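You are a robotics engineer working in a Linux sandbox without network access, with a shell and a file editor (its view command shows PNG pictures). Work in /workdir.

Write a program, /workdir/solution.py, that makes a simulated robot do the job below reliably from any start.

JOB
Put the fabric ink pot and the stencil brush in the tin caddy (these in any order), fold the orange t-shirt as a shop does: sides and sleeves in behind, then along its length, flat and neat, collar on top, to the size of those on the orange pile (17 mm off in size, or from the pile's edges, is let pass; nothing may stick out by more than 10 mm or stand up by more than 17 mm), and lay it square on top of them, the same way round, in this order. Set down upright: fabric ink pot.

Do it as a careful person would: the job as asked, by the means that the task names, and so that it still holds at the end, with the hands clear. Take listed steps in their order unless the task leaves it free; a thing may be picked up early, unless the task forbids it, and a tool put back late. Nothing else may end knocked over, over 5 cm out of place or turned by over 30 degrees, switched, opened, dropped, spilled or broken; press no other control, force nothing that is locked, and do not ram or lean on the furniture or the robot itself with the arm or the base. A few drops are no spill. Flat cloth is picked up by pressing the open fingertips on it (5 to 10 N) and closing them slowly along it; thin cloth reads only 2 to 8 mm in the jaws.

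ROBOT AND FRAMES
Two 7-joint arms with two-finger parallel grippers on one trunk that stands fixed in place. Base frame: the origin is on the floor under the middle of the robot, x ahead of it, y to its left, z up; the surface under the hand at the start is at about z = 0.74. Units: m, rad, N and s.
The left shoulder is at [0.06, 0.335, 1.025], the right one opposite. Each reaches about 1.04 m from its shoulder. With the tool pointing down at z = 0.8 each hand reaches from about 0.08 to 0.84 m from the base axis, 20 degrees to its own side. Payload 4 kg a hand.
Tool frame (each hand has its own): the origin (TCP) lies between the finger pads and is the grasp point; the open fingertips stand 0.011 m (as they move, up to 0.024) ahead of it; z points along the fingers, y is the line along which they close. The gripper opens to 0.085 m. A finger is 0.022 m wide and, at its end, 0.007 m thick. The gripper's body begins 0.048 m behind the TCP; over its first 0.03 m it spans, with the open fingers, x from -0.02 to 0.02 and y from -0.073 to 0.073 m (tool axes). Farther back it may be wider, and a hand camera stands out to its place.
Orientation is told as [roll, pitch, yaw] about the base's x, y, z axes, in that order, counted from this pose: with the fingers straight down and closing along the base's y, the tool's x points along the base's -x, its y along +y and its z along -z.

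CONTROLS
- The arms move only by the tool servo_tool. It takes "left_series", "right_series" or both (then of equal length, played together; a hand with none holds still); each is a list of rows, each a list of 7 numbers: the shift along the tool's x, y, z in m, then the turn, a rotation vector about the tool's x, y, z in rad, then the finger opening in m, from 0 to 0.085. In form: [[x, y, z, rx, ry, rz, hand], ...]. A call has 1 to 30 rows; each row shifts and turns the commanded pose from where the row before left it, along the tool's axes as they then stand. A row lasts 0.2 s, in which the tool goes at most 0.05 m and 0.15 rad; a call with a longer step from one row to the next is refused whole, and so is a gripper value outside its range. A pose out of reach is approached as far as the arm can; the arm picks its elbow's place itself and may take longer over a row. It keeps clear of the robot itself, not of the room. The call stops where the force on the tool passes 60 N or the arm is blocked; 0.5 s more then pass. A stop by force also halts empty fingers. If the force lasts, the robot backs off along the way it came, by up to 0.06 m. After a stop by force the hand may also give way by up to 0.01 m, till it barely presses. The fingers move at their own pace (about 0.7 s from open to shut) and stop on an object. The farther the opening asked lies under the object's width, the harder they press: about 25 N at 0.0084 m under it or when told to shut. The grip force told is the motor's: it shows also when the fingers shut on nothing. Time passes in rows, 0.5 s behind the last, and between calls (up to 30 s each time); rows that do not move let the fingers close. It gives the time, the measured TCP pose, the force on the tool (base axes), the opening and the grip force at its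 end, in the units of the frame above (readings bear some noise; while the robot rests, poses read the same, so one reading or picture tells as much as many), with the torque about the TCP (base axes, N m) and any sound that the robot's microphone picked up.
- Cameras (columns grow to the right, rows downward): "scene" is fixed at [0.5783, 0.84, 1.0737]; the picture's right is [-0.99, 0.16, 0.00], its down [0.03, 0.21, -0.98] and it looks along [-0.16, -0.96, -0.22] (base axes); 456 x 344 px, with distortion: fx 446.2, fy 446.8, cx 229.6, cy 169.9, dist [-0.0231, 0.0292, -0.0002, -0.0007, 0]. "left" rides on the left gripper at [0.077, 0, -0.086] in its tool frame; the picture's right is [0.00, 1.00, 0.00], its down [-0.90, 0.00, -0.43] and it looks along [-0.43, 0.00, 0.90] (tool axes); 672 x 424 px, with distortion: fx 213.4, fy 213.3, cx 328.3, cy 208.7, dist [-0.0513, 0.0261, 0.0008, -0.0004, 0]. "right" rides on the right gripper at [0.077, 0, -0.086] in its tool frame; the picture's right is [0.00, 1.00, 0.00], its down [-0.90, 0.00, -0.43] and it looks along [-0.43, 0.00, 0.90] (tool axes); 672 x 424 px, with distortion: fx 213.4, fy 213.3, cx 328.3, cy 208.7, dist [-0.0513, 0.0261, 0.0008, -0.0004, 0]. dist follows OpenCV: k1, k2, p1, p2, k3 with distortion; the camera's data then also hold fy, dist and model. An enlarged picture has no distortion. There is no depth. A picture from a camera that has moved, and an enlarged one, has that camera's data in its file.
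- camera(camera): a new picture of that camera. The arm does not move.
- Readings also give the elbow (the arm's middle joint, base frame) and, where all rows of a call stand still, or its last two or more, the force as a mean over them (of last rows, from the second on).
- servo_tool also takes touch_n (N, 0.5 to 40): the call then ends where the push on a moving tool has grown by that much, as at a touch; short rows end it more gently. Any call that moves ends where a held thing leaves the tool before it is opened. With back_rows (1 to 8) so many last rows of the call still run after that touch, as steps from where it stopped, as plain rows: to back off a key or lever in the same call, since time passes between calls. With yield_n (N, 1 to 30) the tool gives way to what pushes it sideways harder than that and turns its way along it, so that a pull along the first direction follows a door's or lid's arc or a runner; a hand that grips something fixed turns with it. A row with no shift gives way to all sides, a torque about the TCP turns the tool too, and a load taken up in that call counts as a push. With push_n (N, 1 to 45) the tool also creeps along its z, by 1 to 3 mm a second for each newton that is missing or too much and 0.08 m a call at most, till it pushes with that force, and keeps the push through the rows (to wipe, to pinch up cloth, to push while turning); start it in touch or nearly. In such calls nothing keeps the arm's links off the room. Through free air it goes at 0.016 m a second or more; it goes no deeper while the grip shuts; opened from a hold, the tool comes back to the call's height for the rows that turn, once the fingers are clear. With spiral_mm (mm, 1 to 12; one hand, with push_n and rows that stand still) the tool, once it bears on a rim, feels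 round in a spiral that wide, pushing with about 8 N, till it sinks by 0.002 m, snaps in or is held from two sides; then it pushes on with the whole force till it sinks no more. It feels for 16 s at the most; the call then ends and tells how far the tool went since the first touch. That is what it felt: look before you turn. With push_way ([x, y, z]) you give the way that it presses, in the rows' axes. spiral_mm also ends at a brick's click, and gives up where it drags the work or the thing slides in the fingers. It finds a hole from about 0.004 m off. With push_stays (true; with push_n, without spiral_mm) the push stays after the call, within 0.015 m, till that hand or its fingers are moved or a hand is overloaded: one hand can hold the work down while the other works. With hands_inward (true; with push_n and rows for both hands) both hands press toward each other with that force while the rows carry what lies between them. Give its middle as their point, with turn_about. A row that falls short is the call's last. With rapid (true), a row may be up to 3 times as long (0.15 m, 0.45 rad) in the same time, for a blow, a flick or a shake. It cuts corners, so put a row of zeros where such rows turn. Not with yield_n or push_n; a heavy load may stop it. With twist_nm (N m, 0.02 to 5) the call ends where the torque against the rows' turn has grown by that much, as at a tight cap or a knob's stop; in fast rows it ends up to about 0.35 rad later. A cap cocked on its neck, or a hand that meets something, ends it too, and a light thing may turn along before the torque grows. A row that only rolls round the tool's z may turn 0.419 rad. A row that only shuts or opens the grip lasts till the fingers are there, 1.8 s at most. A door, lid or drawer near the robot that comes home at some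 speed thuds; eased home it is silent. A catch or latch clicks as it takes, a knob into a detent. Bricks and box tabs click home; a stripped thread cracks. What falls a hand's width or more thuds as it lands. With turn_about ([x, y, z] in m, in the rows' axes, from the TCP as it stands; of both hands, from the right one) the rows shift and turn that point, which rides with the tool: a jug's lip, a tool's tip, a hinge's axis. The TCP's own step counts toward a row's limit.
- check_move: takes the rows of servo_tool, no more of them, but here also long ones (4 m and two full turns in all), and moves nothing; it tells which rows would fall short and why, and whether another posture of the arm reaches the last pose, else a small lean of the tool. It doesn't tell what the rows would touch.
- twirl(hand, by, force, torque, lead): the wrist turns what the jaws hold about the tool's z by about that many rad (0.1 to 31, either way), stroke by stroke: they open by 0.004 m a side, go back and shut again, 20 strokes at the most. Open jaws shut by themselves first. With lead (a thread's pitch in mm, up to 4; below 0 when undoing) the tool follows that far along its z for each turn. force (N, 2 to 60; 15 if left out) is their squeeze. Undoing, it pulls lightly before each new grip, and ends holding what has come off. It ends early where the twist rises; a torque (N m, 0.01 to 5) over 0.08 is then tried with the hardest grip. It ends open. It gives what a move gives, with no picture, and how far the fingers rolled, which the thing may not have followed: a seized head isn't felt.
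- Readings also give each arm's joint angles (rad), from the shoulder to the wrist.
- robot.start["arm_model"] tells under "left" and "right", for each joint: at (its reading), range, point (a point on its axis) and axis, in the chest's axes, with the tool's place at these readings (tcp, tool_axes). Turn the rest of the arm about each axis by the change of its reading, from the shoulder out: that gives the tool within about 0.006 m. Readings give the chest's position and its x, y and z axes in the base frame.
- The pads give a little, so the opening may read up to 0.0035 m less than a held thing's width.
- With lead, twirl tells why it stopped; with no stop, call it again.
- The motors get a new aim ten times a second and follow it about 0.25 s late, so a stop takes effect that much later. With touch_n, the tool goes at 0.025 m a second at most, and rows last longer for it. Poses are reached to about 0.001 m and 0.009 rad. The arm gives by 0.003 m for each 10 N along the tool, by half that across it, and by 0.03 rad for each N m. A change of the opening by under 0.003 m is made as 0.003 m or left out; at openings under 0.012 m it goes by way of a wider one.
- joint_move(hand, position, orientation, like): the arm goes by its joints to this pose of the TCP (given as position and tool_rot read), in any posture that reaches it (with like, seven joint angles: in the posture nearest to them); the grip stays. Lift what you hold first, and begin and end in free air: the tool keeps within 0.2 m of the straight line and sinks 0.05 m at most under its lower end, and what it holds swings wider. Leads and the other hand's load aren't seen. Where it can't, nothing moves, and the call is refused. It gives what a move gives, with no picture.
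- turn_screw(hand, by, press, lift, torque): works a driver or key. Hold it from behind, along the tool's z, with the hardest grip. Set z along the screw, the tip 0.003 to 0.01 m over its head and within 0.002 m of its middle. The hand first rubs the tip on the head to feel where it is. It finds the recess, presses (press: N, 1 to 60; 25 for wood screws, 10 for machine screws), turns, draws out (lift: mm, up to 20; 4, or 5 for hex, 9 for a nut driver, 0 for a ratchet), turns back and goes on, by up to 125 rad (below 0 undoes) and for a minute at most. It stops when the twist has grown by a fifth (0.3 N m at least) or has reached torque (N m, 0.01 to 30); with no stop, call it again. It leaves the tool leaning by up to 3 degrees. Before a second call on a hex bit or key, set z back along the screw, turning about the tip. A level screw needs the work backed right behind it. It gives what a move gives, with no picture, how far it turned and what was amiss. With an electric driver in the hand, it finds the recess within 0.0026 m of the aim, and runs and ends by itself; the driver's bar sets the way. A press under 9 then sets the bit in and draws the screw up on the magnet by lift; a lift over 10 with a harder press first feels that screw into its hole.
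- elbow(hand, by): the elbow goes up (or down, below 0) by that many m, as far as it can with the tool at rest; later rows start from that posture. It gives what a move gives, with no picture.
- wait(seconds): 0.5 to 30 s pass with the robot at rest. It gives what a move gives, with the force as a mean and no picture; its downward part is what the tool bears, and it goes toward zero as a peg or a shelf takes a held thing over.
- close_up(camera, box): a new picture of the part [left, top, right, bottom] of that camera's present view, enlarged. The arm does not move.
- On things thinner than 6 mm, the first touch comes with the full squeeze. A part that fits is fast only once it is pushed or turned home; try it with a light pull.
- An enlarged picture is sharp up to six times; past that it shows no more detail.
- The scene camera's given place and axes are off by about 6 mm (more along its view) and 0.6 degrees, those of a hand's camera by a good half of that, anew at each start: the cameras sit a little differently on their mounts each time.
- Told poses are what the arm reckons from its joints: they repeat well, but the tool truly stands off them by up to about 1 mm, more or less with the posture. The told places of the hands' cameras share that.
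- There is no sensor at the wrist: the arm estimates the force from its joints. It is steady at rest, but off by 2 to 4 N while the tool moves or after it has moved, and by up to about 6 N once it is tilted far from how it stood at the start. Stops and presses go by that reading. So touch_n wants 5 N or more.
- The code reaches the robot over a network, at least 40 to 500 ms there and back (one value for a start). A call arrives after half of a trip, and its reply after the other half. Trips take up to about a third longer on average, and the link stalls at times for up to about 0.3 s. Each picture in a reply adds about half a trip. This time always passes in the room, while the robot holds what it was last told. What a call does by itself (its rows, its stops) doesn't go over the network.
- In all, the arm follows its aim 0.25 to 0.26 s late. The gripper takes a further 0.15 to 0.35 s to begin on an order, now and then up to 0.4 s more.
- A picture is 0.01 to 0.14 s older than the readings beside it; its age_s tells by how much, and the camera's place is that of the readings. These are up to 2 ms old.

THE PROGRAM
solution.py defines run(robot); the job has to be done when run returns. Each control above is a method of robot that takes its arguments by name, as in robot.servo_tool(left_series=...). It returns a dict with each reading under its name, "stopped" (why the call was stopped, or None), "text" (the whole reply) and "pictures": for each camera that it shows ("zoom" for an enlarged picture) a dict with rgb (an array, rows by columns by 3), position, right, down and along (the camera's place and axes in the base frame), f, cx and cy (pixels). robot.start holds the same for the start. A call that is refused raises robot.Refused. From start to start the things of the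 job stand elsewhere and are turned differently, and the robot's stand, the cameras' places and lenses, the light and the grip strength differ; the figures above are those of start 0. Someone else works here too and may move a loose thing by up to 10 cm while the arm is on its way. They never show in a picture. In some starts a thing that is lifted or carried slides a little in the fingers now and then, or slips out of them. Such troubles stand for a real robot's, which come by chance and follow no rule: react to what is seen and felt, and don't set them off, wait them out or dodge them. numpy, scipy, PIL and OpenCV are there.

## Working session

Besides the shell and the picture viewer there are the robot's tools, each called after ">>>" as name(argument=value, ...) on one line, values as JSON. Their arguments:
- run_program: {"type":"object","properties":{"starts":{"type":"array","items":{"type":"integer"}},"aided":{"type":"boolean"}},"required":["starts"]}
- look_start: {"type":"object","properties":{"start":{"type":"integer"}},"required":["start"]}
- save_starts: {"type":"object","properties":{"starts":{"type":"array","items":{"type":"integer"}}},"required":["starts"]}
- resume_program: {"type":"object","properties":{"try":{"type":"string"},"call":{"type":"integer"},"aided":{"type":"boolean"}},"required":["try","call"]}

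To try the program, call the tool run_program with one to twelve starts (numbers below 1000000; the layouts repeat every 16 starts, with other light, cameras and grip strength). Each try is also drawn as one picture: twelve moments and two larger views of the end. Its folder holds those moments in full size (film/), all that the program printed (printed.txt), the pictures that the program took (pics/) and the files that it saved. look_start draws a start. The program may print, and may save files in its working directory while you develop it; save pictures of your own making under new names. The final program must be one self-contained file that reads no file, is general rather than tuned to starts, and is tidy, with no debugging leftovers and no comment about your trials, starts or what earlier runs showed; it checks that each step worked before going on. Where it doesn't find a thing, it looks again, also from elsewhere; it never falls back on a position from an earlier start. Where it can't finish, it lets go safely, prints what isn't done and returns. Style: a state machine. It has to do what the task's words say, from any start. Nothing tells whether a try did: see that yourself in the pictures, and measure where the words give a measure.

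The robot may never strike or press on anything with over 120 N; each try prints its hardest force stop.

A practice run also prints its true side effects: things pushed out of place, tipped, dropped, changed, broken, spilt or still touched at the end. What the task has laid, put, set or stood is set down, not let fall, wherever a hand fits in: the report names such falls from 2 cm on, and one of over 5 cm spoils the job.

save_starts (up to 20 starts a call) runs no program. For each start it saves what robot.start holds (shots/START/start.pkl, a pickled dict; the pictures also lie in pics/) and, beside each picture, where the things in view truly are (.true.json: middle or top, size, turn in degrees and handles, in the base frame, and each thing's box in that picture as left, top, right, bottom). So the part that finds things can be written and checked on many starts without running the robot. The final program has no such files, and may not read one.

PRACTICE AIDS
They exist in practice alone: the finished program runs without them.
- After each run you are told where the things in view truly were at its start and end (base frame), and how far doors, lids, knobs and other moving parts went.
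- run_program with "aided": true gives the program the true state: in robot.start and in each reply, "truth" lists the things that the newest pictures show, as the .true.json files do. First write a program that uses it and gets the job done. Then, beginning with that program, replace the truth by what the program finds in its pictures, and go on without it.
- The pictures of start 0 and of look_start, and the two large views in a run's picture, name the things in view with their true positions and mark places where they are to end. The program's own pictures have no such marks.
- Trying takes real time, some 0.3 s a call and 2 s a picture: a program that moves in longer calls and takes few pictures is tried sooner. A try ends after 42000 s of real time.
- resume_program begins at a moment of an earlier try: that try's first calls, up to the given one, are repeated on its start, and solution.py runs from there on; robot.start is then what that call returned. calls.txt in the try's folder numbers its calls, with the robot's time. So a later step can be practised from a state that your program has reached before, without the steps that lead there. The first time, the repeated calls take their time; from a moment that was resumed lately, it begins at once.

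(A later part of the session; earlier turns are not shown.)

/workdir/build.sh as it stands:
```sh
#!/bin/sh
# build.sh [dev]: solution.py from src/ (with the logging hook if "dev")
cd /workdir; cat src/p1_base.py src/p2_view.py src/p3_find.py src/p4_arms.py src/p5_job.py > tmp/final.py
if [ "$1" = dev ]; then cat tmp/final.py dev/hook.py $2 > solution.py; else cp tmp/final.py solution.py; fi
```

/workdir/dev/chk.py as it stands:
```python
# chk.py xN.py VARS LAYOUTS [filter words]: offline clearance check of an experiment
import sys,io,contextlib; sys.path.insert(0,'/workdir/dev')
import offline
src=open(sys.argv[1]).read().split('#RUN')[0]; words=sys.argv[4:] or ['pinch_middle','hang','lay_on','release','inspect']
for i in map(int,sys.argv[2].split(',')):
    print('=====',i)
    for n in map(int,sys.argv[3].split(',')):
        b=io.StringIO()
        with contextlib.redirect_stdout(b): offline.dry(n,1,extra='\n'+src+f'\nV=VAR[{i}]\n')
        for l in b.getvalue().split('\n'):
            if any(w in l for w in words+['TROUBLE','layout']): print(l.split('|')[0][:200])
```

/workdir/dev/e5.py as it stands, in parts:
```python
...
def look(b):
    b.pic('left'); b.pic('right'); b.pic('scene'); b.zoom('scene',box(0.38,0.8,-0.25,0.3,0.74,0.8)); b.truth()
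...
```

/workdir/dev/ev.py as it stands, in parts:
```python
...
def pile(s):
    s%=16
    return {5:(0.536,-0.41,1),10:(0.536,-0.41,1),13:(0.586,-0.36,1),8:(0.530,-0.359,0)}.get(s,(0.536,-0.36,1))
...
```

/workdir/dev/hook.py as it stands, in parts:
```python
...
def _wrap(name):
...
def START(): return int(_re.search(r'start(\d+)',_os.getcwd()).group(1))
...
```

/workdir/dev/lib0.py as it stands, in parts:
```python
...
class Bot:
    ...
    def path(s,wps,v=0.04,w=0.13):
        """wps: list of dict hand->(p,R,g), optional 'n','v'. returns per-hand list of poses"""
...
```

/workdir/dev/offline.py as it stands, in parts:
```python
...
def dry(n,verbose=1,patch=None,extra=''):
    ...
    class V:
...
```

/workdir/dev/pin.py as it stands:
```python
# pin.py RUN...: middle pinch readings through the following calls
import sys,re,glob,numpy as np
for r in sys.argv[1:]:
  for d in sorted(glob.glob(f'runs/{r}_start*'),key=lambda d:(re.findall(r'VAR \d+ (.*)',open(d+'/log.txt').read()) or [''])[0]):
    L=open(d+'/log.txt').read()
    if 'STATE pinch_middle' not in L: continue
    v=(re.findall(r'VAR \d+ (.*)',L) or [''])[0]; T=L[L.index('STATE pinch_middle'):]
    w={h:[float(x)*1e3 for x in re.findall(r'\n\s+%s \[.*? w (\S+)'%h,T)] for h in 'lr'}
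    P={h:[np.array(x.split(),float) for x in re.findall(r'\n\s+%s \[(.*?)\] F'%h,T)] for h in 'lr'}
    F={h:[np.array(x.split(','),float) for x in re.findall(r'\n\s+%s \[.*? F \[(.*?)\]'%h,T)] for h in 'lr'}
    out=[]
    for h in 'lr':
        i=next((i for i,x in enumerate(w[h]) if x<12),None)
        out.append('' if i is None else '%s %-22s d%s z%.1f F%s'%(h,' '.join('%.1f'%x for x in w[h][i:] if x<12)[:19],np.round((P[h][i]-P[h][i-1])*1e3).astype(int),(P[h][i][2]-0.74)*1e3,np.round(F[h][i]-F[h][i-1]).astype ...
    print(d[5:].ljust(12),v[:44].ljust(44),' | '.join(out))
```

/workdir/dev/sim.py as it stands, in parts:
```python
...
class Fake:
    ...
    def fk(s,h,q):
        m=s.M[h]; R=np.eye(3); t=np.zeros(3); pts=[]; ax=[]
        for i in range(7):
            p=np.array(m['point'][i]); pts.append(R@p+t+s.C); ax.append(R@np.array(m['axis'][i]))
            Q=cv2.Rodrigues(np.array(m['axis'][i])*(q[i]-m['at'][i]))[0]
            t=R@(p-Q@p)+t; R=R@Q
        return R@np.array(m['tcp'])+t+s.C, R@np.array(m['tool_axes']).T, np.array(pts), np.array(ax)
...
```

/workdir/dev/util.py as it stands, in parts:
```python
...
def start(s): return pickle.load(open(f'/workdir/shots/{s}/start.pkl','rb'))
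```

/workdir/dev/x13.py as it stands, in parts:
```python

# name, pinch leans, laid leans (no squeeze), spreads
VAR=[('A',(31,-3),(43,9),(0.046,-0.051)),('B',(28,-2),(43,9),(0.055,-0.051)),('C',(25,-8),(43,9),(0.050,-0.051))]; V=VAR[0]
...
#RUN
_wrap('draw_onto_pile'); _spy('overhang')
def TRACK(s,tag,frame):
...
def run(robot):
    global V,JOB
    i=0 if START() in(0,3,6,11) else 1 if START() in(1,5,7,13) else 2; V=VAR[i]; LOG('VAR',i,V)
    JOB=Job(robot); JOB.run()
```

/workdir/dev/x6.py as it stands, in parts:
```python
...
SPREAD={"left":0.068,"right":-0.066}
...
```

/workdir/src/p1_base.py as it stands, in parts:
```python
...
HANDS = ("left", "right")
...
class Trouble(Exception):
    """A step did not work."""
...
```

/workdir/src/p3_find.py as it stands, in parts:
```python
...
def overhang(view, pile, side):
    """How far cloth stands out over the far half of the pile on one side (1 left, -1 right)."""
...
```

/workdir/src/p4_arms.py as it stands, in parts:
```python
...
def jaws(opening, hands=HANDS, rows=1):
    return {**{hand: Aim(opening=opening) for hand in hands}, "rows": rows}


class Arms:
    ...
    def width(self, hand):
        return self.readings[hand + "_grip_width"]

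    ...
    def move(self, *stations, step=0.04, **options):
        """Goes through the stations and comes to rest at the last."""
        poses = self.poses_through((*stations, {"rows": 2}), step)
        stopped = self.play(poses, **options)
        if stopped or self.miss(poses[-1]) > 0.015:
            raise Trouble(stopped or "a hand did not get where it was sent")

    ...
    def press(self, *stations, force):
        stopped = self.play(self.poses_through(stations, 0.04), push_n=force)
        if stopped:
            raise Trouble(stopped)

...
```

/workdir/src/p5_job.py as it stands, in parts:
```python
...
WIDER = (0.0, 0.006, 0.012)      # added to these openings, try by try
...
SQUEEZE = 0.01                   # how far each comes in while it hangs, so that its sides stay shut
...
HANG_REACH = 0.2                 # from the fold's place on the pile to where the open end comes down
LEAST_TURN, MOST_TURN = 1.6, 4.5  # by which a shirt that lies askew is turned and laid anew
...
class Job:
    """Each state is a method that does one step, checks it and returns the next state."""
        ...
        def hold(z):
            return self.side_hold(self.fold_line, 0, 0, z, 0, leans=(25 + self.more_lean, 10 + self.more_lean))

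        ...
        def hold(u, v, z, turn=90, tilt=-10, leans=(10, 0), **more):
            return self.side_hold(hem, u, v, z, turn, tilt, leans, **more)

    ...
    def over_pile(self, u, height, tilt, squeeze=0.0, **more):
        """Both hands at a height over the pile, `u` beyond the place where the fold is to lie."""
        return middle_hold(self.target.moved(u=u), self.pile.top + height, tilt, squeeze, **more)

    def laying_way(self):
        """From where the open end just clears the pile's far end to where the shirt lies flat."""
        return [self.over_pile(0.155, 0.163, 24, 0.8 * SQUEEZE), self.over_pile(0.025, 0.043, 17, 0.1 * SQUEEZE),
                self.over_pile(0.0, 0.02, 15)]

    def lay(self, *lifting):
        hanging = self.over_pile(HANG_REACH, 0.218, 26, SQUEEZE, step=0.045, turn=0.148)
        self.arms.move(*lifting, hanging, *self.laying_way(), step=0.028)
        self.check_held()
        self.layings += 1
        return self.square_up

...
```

```bash
cd /workdir; cat dev/offline.py; cat dev/sim.py; python3 - <<'EOF'
import pickle
s=pickle.load(open('shots/0/start.pkl','rb'))
print(s['arm_model']['left']['range'])
EOF
awk '/STATE pinch_middle/,/STATE inspect/' runs/029_start0/log.txt | grep -E '^ +l |STATE' | sed 's/F \[.*\] w/w/' | cut -c1-140
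```

```text
# kinematic dry run of the final program with stubbed perception: python3 dev/offline.py 0 5 13 ...
import sys,json; sys.path.insert(0,'/workdir/dev')
from sim import *
def dry(n,verbose=1,patch=None,extra=''):
    G={'__name__':'__main__'}; exec(open('/workdir/tmp/final.py').read()+extra,G); Frame,Panel,Thing=G['Frame'],G['Panel'],G['Thing']
    T={t['name']+str(t['centre'][2]>0.76 if 'fold' in t['name'] else ''):t for c in('scene','left','right') for t in json.load(open(f'/workdir/shots/{n}/pics/000_{c}.true.json'))['things'] if 'centre' in t}
    px,py,_=T['folded orange t-shirtTrue']['centre']; sx,sy,_=T['orange t-shirt']['centre']; ox,oy=sx-0.646,sy+0.005
    f=Fake(n,verbose); f.wall=-0.51+oy; job=G['Job'](f); A=job.arms
    rect=lambda x0,x1,y0,y1: G['convex'](np.array([[x0,y0],[x1,y0],[x1,y1],[x0,y1]]))
    things={K:Thing(K,Frame(*T[K.name]['centre'][:2],T[K.name]['yaw']),T[K.name]['tilt']<45) for K in(G['POT'],G['BRUSH'])}
    if patch: patch(G,things)
    class V:
        def cloth_outlines(s,z): return [(rect(0.415+ox,0.86+ox,-0.2+oy,0.19+oy),1),(rect(px-.11,px+.11,py-.0925,py+.0925),1)]
        def cloth_at(s,p,z):
            if p[1]<py+0.1: return s.cloth_outlines(z)[1][0]
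            return rect(0.427+ox,(0.68 if f.tag=='pinch_second_side' else 0.612)+ox,-0.22+oy+G.get('ROOM',-0.01),0.225+oy+G.get('ROOM',-0.01))
    A.look=lambda h: V()
    G['find_caddy']=lambda *a: G['replace'](G['CADDY'],frame=Frame(0.735+ox,-0.365+oy)); G['fit_mounts']=lambda *a:({},0); G['height_of_cloth']=lambda *a:0.772
    if 'overhang=lambda' not in extra: G['overhang']=lambda *a: 0.0
    G['measure_shirt']=lambda o: Panel(Frame(0.6375+ox,-0.005+oy),0.445,0.33)
    G['find_thing']=lambda K,*a: things[K]; G['sag_of']=lambda *a: 0.0
    A.width=lambda h: A.asked[h]+(0.011 if A.asked[h]>0 and job.grip and f.tag in('take','carry_across','carry_to_caddy','set_down') else 0.006 if A.asked[h]==0 else 0)
    st=job.survey; seq=[]
    while st:
        f.tag=st.__name__
        if f.tag=='set_down': things[job.thing.kind]=job.thing
        if f.tag=='take': seq.append(f'{job.grip.hand[0]}{job.grip.turn:.0f}/{job.grip.lean}')
        try: st=st()
        except G['Trouble'] as e: print('TROUBLE',f.tag,e); break
    print('layout',n,'t=%.0f'%f.t,seq)
if __name__=='__main__':
    for n in sys.argv[1:]: dry(int(n))
# offline servo model: run a program against a fake robot (kinematics only) and report clearances
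import numpy as np, cv2, pickle, sys
from scipy.spatial.transform import Rotation as Rot
R0=np.diag([-1.0,1.0,-1.0])
class Fake:
    class Refused(Exception): pass
    def __init__(s,n=1,verbose=True):
        s.start=pickle.load(open(f'/workdir/shots/{n}/start.pkl','rb')); s.M=s.start['arm_model']; s.C=np.array(s.start['chest position'])
        s.q={h:np.array(s.M[h]['at'],float) for h in s.M}; s.g={h:0.085 for h in s.M}; s.t=0; s.verbose=verbose; s.tag=''
    def fk(s,h,q):
        m=s.M[h]; R=np.eye(3); t=np.zeros(3); pts=[]; ax=[]
        for i in range(7):
            p=np.array(m['point'][i]); pts.append(R@p+t+s.C); ax.append(R@np.array(m['axis'][i]))
            Q=cv2.Rodrigues(np.array(m['axis'][i])*(q[i]-m['at'][i]))[0]
            t=R@(p-Q@p)+t; R=R@Q
        return R@np.array(m['tcp'])+t+s.C, R@np.array(m['tool_axes']).T, np.array(pts), np.array(ax)
    def track(s,h,p,R):
        q=s.q[h].copy(); lo,hi=np.array(s.M[h]['range']).T
        for _ in range(40):
            a,B,P,A=s.fk(h,q); e=np.r_[p-a,0.3*cv2.Rodrigues(R@B.T)[0].ravel()]
            if np.linalg.norm(e)<1e-4: break
            J=np.vstack([np.cross(A,a-P).T,0.3*A.T])
            q=np.clip(q+J.T@np.linalg.solve(J@J.T+1e-4*np.eye(6),e),lo,hi)
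        d=np.abs(q-s.q[h]).max(); s.q[h]=q; return np.linalg.norm(e),d
    def body(s,h):
        a,R,P,_=s.fk(h,s.q[h]); L=np.linspace(0,1,12)[:,None]
        arm=np.vstack([P[1]+L*(P[3]-P[1]),P[3]+L*(P[5]-P[3]),P[5]+L*(a-0.19*R[:,2]-P[5])])
        w=0.04+0.033*s.g[h]/0.085
        B=[(-.055,.04,-.02,.02,-.125,-.083),(0,.095,-.03,.03,-.115,-.083),(0,.085,-.045,.045,-.16,-.145),(-.02,.02,-w,w,-.08,-.02),(-.011,.011,-s.g[h]/2-.007,s.g[h]/2+.007,-.02,.0225),(-.04,.04,-.04,.04,-.19,-.06)]
        G=np.array([[x,y,z] for b in B for x in np.linspace(b[0],b[1],4) for y in np.linspace(b[2],b[3],3) for z in np.linspace(b[4],b[5],3)])
        return arm,G@R.T+a,P
    def stats(s,st):
        from scipy.spatial.distance import cdist
        (a,g,P),(b,k,Q)=s.body('left'),s.body('right')
        v={'arm':cdist(a,b).min(),'armgrip':min(cdist(a,k).min(),cdist(b,g).min()),'grip':cdist(g,k).min(),'wall':min(b[:,1].min()-0.055,k[:,1].min())-(getattr(s,'wall',-0.51)+0.51),
           'column':min(np.linalg.norm(x[6:,:2],axis=1).min() for x in(a,b))}
        for h in s.q:
            lo,hi=np.array(s.M[h]['range']).T; m=np.minimum(s.q[h]-lo,hi-s.q[h]); v[h[0]+'lim']=m.min(); v[h[0]+'q6']=abs(s.q[h][5])
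        for n,x in v.items(): st[n]=min(st.get(n,9),x)
    def reply(s,st=None):
        d={'stopped':None,'text':'','clock':s.t,'pictures':{}}
        for h in s.q:
            a,R,P,_=s.fk(h,s.q[h])
            d.update({h+'_position':a.tolist(),h+'_tool_rot':Rot.from_matrix(R@R0).as_euler('xyz').tolist(),h+'_wrist_force':[0,0,0],h+'_grip_width':max(s.g[h],0.004),h+'_grasp_force':20,h+'_elbow':P[3].tolist(),h+'_joint angles':s.q[h].tolist()})
        if st and s.verbose:
            bad={'arm':0.16,'armgrip':0.085,'grip':0.02,'wall':-0.495,'column':0.15,'llim':0.15,'rlim':0.15,'lq6':0.15,'rq6':0.15}
            w=[f'{k}={v:.3f}' for k,v in st.items() if (v<bad[k] if k in bad else v>{'err':0.001,'step':0.3}[k])]
            if w or s.verbose==2: print(f'  {s.tag[:14]:14s} t={s.t:.0f}',' '.join(w),'| l',np.round(s.q['left'],1),'r',np.round(s.q['right'],1))
        return d
    def servo_tool(s,left_series=None,right_series=None,**k):
        S={h:r for h,r in (('left',left_series),('right',right_series)) if r}; cur={h:s.fk(h,s.q[h])[:2] for h in S}; st={}; err=step=0
        for i in range(len(next(iter(S.values())))):
            for h in S:
                r=S[h][i]; p,R=cur[h]; assert np.linalg.norm(r[:3])<=0.05*(3 if k.get('rapid') else 1) and np.linalg.norm(r[3:6])<=0.15*(3 if k.get("rapid") else 1)
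                cur[h]=(p+R@r[:3],R@Rot.from_rotvec(r[3:6]).as_matrix()); s.g[h]=r[6]
                e,d=s.track(h,*cur[h]); err=max(err,e); step=max(step,d)
            s.stats(st); s.t+=0.2
        s.t+=0.7; st['err']=err; st['step']=step
        return s.reply(st)
    def joint_move(s,hand,position,orientation,like):
        q0=s.q[hand].copy(); s.q[hand]=np.array(like); e,_=s.track(hand,np.array(position),Rot.from_euler('xyz',orientation).as_matrix()@R0); q1=s.q[hand].copy(); st={}
        for a in np.linspace(0,1,12): s.q[hand]=q0+a*(q1-q0); s.stats(st)
        s.t+=1+np.abs(q1-q0).max()/0.33; st['err']=e
        return s.reply(st)
    def camera(s,camera): return {**s.reply(),'pictures':{camera:s.start['pictures'][camera]}}
    def close_up(s,camera,box): return {**s.reply(),'pictures':{'zoom':s.start['pictures'][camera]}}
    def wait(s,seconds): s.t+=seconds; return s.reply()
def fakebot(G,n=1):
    f=Fake(n)
    class B(G['Bot']):
        def log(s,tag=''): pass
        def truth(s,*a): pass
        def call(s,fn,tag='',**k): f.tag=tag or ''; return super().call(fn,tag,**k)
    return B(f)
[[-3.05433, 3.05433], [-2.19911, 2.19911], [-3.05433, 3.05433], [0.03491, 2.53073], [-3.05433, 3.05433], [-2.04204, 2.04204], [-3.05433, 3.05433]]
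STATE pinch_middle call=76 real=1268
       l [0.4915 0.4456 1.0221] w 0.0853 el [0.2  0.38 1.42] q [-0.3  0.4 -0.1  1.5  0.   1.3  0.2]
       l [0.4646 0.1499 0.9052] w 0.0853 el [0.25 0.36 1.4 ] q [-0.1  0.5 -1.   2.2  1.4  0.8 -1.9]
       l [0.4647 0.0793 0.8749] w 0.0684 el [0.31 0.3  1.36] q [ 0.2  0.6 -0.9  2.1  1.5  0.9 -2.1]
       l [0.4646 0.0793 0.7758] w 0.0684 el [0.37 0.25 1.29] q [ 0.3  0.9 -0.8  2.2  1.8  0.9 -2.4]
       l [0.4728 0.0795 0.7696] w 0.0072 el [0.38 0.25 1.29] q [ 0.3  0.9 -0.8  2.1  1.9  0.9 -2.4]
STATE draw_onto_pile call=84 real=1610
       l [ 0.5076 -0.3677  0.9277] w 0.0068 el [0.31 0.06 1.22] q [ 0.8  1.1 -0.8  1.   1.5  1.  -1.9]
STATE turn_onto_pile call=87 real=1831
       l [ 0.4387 -0.304   0.8259] w 0.0068 el [0.43 0.19 1.17] q [ 0.4  1.2 -1.1  1.5  1.9  0.5 -0.6]
STATE square_up call=88 real=2041
       l [ 0.4355 -0.3036  0.8267] w 0.0065 el [0.42 0.18 1.18] q [ 0.4  1.2 -1.   1.6  2.   0.6 -0.8]
STATE square_up call=91 real=2258
STATE release call=93 real=2279
       l [ 0.442  -0.2808  0.8293] w 0.0194 el [0.42 0.2  1.19] q [ 0.4  1.2 -1.1  1.6  1.8  0.5 -0.6]
       l [ 0.4429 -0.2838  0.8264] w 0.0194 el [0.43 0.2  1.19] q [ 0.4  1.2 -1.1  1.6  1.8  0.5 -0.6]
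       l [ 0.4415 -0.28    0.8863] w 0.0194 el [0.41 0.21 1.22] q [ 0.3  1.1 -1.1  1.5  1.6  0.5 -0.5]
STATE inspect call=96 real=2361
```

```bash
cd /workdir; grep -n -i "toe" dev/x6.py | head -5; python3 - <<'EOF'
s=open('dev/x13.py').read()
head,tail=s.split('#RUN')
head=head.replace(head[head.index('# name, pinch'):head.index('_pm=Job')],'''# name, closing rows, force, extra left lean in the first hang
VAR=[('a',3,8,0),('b',8,10,0),('c',3,8,15),('d',8,10,15)]; V=VAR[0]
MIDDLE_PINCH_READS=0.0069; SPREAD={'left':0.051,'right':-0.051}
K=[0]; D=[0]; _mh=middle_hold
def middle_hold(frame,z,tilt=0.0,squeeze=0.0,leans=None,**k):
    if leans is None: leans=np.array([43,9])-K[0]*np.array([10,8])+np.array([260+D[0]/SQUEEZE,-400])*squeeze
    return _mh(frame,z,tilt,squeeze,tuple(leans),**k)
def _pinch(self, hold, height, opening, reads, force):
    arms, hands = self.arms, HANDS; rows=3
    if opening>0.06: rows,force=V[1:3]
    for wider in WIDER:
        def only(z, **more):
            return {**{hand: hold(z)[hand]._replace(opening=opening + wider) for hand in hands}, **more}
        arms.move(only(height + 0.04), only(height, step=0.02))
        arms.press(jaws(opening + wider, hands, rows=2), jaws(0.0, hands, rows=rows), force=force)
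        hands = [hand for hand in hands if arms.width(hand) < reads-(0.0004 if wider and opening>0.06 else 0)]
        if not hands or wider == WIDER[-1]: break
        arms.press(jaws(opening + wider, hands, rows=4), force=force)
    if any(arms.width(hand) < 0.0025 for hand in hands):
        raise Trouble("the fingers do not catch all the layers of the cloth")
Job.pinch=_pinch
''').replace("    K[0]=0\n","    K[0]=0; D[0]=V[3]\n")
head+='''
def _relay(self):
    """forced re-lay with more lean"""
    if self.layings>=2: return self.release
    skew = overhang(self.arms.look("left"), self.pile, 1) - overhang(self.arms.look("right"), self.pile, -1)
    yaw = np.clip(self.target.yaw - np.degrees(0.8 * skew / HANG_REACH), self.pile.frame.yaw - MOST_TURN, self.pile.frame.yaw + MOST_TURN)
    D[0]=20
    lifting = self.laying_way()[1::-1]
    self.target = replace(self.target, yaw=yaw+(0 if V[3] else 1.5))
    return self.lay(*lifting, self.over_pile(HANG_REACH, 0.225, 26, SQUEEZE))
_relay.__name__='square_up'; Job.square_up=_relay
_rl=Job.release
def _r(s): D[0]=0; return _rl(s)
_r.__name__='release'; Job.release=_r
'''
tail=tail.replace("_wrap('draw_onto_pile');","_wrap('draw_onto_pile'); _wrap('square_up');").replace("i=0 if START() in(0,3,6,11) else 1 if START() in(1,5,7,13) else 2","i=[0,1,2,3,4,5,6,7,9,10,11,13].index(START())%4")
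open('dev/x14.py','w').write(head+'#RUN'+tail)
EOF
./build.sh; sed -i 's/0.006 if A.asked\[h\]==0/0.0075 if A.asked[h]==0/' dev/offline.py; python3 dev/chk.py dev/x14.py 2 0,5,13 draw turn_onto square release inspect pinch_middle
```

```text
2:TOE=0
7:    rise={"left":0.002*max(squeeze,0),"right":0.0}; toe={"left":TOE*max(squeeze,0),"right":-TOE*max(squeeze,0)}
8:    return {**{hand: tips_at(frame.point(v=spread[hand], z=z + rise[hand]), hand_axes(frame.yaw - 90+toe[hand], lean, tilt), opening)
37:    global SQUEEZE,TOE
38:    i=TICKET('x6'); V=VAR[i%len(VAR)]; LOG('VAR',i,V); SQUEEZE,TOE=V; SQUEEZE+=1e-6
===== 2
  draw_onto_pile t=206 arm=0.155 
  turn_onto_pile t=212 lq6=0.042 rq6=0.125 
  square_up      t=218 lq6=0.027 rq6=0.125 
  release        t=221 rq6=0.125 step=0.323 
layout 0 t=231 ['r90/15', 'r51/15']
  draw_onto_pile t=205 arm=0.141 
  turn_onto_pile t=211 arm=0.149 rq6=0.122 step=0.509 
  square_up      t=217 rq6=0.123 
  release        t=220 rq6=0.123 
layout 5 t=229 ['r90/15', 'r47/15']
  draw_onto_pile t=237 arm=0.152 
  turn_onto_pile t=243 step=0.480 
layout 13 t=262 ['r90/15', 'l-17/15', 'r-25/15']
```

```bash
cd /workdir; python3 - <<'EOF'
import sys; sys.path.insert(0,'dev')
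import offline, sim, numpy as np
src=open('dev/x14.py').read().split('#RUN')[0]
_s=sim.Fake.stats
def st(s,d):
    _s(s,d)
    if s.tag in('turn_onto_pile','square_up'): print(s.tag[:4],np.round(s.q['left'],2),np.round(s.fk('left',s.q['left'])[0],3))
sim.Fake.stats=st
offline.dry(0,0,extra='\n'+src+'\nV=VAR[2]\n')
EOF
```

```text
turn [ 0.83  1.   -0.73  1.11  1.54  0.87 -1.81] [ 0.51  -0.352  0.957]
turn [ 0.79  0.94 -0.72  1.18  1.57  0.84 -1.75] [ 0.518 -0.339  0.983]
turn [ 0.75  0.88 -0.72  1.24  1.61  0.8  -1.67] [ 0.526 -0.326  1.01 ]
turn [ 0.69  0.87 -0.72  1.29  1.68  0.7  -1.61] [ 0.539 -0.321  1.012]
turn [ 0.64  0.86 -0.71  1.34  1.75  0.6  -1.54] [ 0.551 -0.316  1.014]
turn [ 0.58  0.85 -0.71  1.36  1.81  0.49 -1.46] [ 0.564 -0.311  1.016]
turn [ 0.53  0.85 -0.7   1.37  1.85  0.38 -1.36] [ 0.576 -0.306  1.018]
turn [ 0.48  0.86 -0.68  1.36  1.85  0.26 -1.22] [ 0.589 -0.3    1.02 ]
turn [ 0.47  0.86 -0.6   1.32  1.82  0.07 -1.08] [ 0.601 -0.3    1.019]
turn [ 0.52  0.85 -0.38  1.26  1.82 -0.18 -1.05] [ 0.613 -0.3    1.017]
turn [ 0.51  0.89 -0.31  1.17  1.94 -0.36 -1.06] [ 0.626 -0.3    1.016]
turn [ 0.5   0.95 -0.26  1.05  2.04 -0.53 -1.05] [ 0.638 -0.299  1.015]
turn [ 0.5   0.94 -0.29  1.12  2.01 -0.48 -1.  ] [ 0.623 -0.299  0.997]
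turn [ 0.5   0.94 -0.32  1.18  1.98 -0.42 -0.95] [ 0.608 -0.299  0.979]
turn [ 0.49  0.94 -0.36  1.24  1.94 -0.36 -0.9 ] [ 0.593 -0.298  0.961]
turn [ 0.5   0.93 -0.38  1.3   1.92 -0.31 -0.88] [ 0.574 -0.298  0.944]
turn [ 0.51  0.93 -0.4   1.35  1.89 -0.25 -0.86] [ 0.555 -0.297  0.927]
turn [ 0.52  0.93 -0.43  1.4   1.86 -0.19 -0.83] [ 0.537 -0.296  0.911]
turn [ 0.52  0.93 -0.47  1.44  1.83 -0.12 -0.8 ] [ 0.518 -0.296  0.894]
turn [ 0.51  0.95 -0.54  1.47  1.8  -0.04 -0.76] [ 0.5   -0.295  0.877]
turn [ 0.49  0.99 -0.64  1.51  1.81  0.07 -0.74] [ 0.481 -0.295  0.86 ]
turn [ 0.48  1.02 -0.71  1.53  1.86  0.16 -0.78] [ 0.463 -0.294  0.844]
turn [ 0.49  1.04 -0.73  1.55  1.88  0.19 -0.81] [ 0.451 -0.294  0.832]
turn [ 0.49  1.06 -0.75  1.56  1.9   0.22 -0.83] [ 0.438 -0.294  0.821]
turn [ 0.49  1.06 -0.75  1.56  1.9   0.22 -0.83] [ 0.438 -0.294  0.821]
turn [ 0.49  1.06 -0.75  1.56  1.9   0.22 -0.83] [ 0.438 -0.294  0.821]
squa [ 0.48  1.05 -0.75  1.55  1.9   0.2  -0.82] [ 0.451 -0.294  0.832]
squa [ 0.46  1.04 -0.74  1.54  1.91  0.17 -0.8 ] [ 0.463 -0.294  0.844]
squa [ 0.44  1.03 -0.73  1.51  1.91  0.12 -0.77] [ 0.481 -0.294  0.86 ]
squa [ 0.42  1.02 -0.71  1.48  1.9   0.05 -0.75] [ 0.5   -0.295  0.877]
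squa [ 0.41  1.   -0.68  1.45  1.9  -0.03 -0.74] [ 0.519 -0.295  0.893]
squa [ 0.4   1.   -0.64  1.41  1.91 -0.1  -0.74] [ 0.537 -0.296  0.91 ]
squa [ 0.39  0.99 -0.61  1.36  1.93 -0.18 -0.75] [ 0.556 -0.296  0.927]
squa [ 0.38  1.   -0.59  1.31  1.95 -0.24 -0.77] [ 0.574 -0.297  0.943]
squa [ 0.37  1.01 -0.57  1.25  1.97 -0.31 -0.78] [ 0.593 -0.297  0.96 ]
squa [ 0.38  1.   -0.52  1.19  2.01 -0.38 -0.84] [ 0.608 -0.298  0.98 ]
squa [ 0.39  1.   -0.49  1.12  2.04 -0.45 -0.89] [ 0.623 -0.298  1.   ]
squa [ 0.39  1.   -0.46  1.05  2.07 -0.51 -0.95] [ 0.638 -0.299  1.02 ]
squa [ 0.39  1.01 -0.47  1.05  2.06 -0.5  -0.92] [ 0.638 -0.298  1.013]
squa [ 0.39  1.   -0.49  1.12  2.03 -0.44 -0.88] [ 0.623 -0.298  0.995]
squa [ 0.38  1.   -0.53  1.19  2.   -0.38 -0.83] [ 0.608 -0.298  0.978]
squa [ 0.37  1.   -0.57  1.25  1.97 -0.31 -0.78] [ 0.593 -0.297  0.96 ]
squa [ 0.38  1.   -0.58  1.31  1.94 -0.25 -0.76] [ 0.574 -0.297  0.943]
squa [ 0.39  0.99 -0.6   1.36  1.92 -0.18 -0.75] [ 0.556 -0.296  0.927]
squa [ 0.4   0.99 -0.63  1.41  1.89 -0.11 -0.73] [ 0.537 -0.296  0.91 ]
squa [ 0.41  1.   -0.67  1.45  1.87 -0.03 -0.72] [ 0.519 -0.295  0.893]
squa [ 0.42  1.02 -0.71  1.48  1.87  0.05 -0.71] [ 0.5   -0.295  0.877]
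squa [ 0.43  1.04 -0.75  1.51  1.88  0.13 -0.73] [ 0.481 -0.294  0.86 ]
squa [ 0.45  1.05 -0.77  1.54  1.89  0.2  -0.76] [ 0.463 -0.294  0.844]
squa [ 0.46  1.06 -0.78  1.55  1.89  0.22 -0.78] [ 0.451 -0.294  0.832]
squa [ 0.48  1.07 -0.78  1.56  1.89  0.25 -0.8 ] [ 0.438 -0.294  0.821]
squa [ 0.48  1.07 -0.78  1.56  1.89  0.25 -0.8 ] [ 0.438 -0.294  0.821]
squa [ 0.48  1.07 -0.78  1.56  1.89  0.25 -0.8 ] [ 0.438 -0.294  0.821]
layout 0 t=231 ['r90/15', 'r51/15']
```

```bash
cd /workdir; ./build.sh dev dev/x14.py; python3 -c "
import ast;ast.parse(open('solution.py').read())"; tail -22 solution.py
```

```text
#RUN
_wrap('draw_onto_pile'); _wrap('square_up'); _spy('overhang')
def TRACK(s,tag,frame):
    s.arms.call('camera',camera='scene'); t=TRUE(s,'orange t-shirt')
    if t:
        f=lambda p:np.c_[frame.local(np.array(p).reshape(-1,3)),np.array(p).reshape(-1,3)[:,2]-0.74]*1e3
        LOG('    TRACK',tag,f(t['own_corners']).round().astype(int).tolist(),f(t['neck']).round().astype(int).tolist(),f(t['corners']).round().astype(int).tolist(),t['top_z'],s.arms.width('left'),s.arms.width('right'))
_sq=Job.square_up
def _s(s):
    LOG('    HELD',s.arms.width('left'),s.arms.width('right'),'yaw',s.target.yaw-s.pile.frame.yaw)
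    return _sq(s)
_s.__name__='square_up'; Job.square_up=_s
_lk=Arms.look
def _look(a,hand):
    v=_lk(a,hand)
    if _ST[0]=='square_up' and hand=='left': SHIRT(JOB,f'lay{JOB.layings}')
    return v
Arms.look=_look
def run(robot):
    global V,JOB
    i=[0,1,2,3,4,5,6,7,9,10,11,13].index(START())%4; V=VAR[i]; LOG('VAR',i,V)
    JOB=Job(robot); JOB.run()
```

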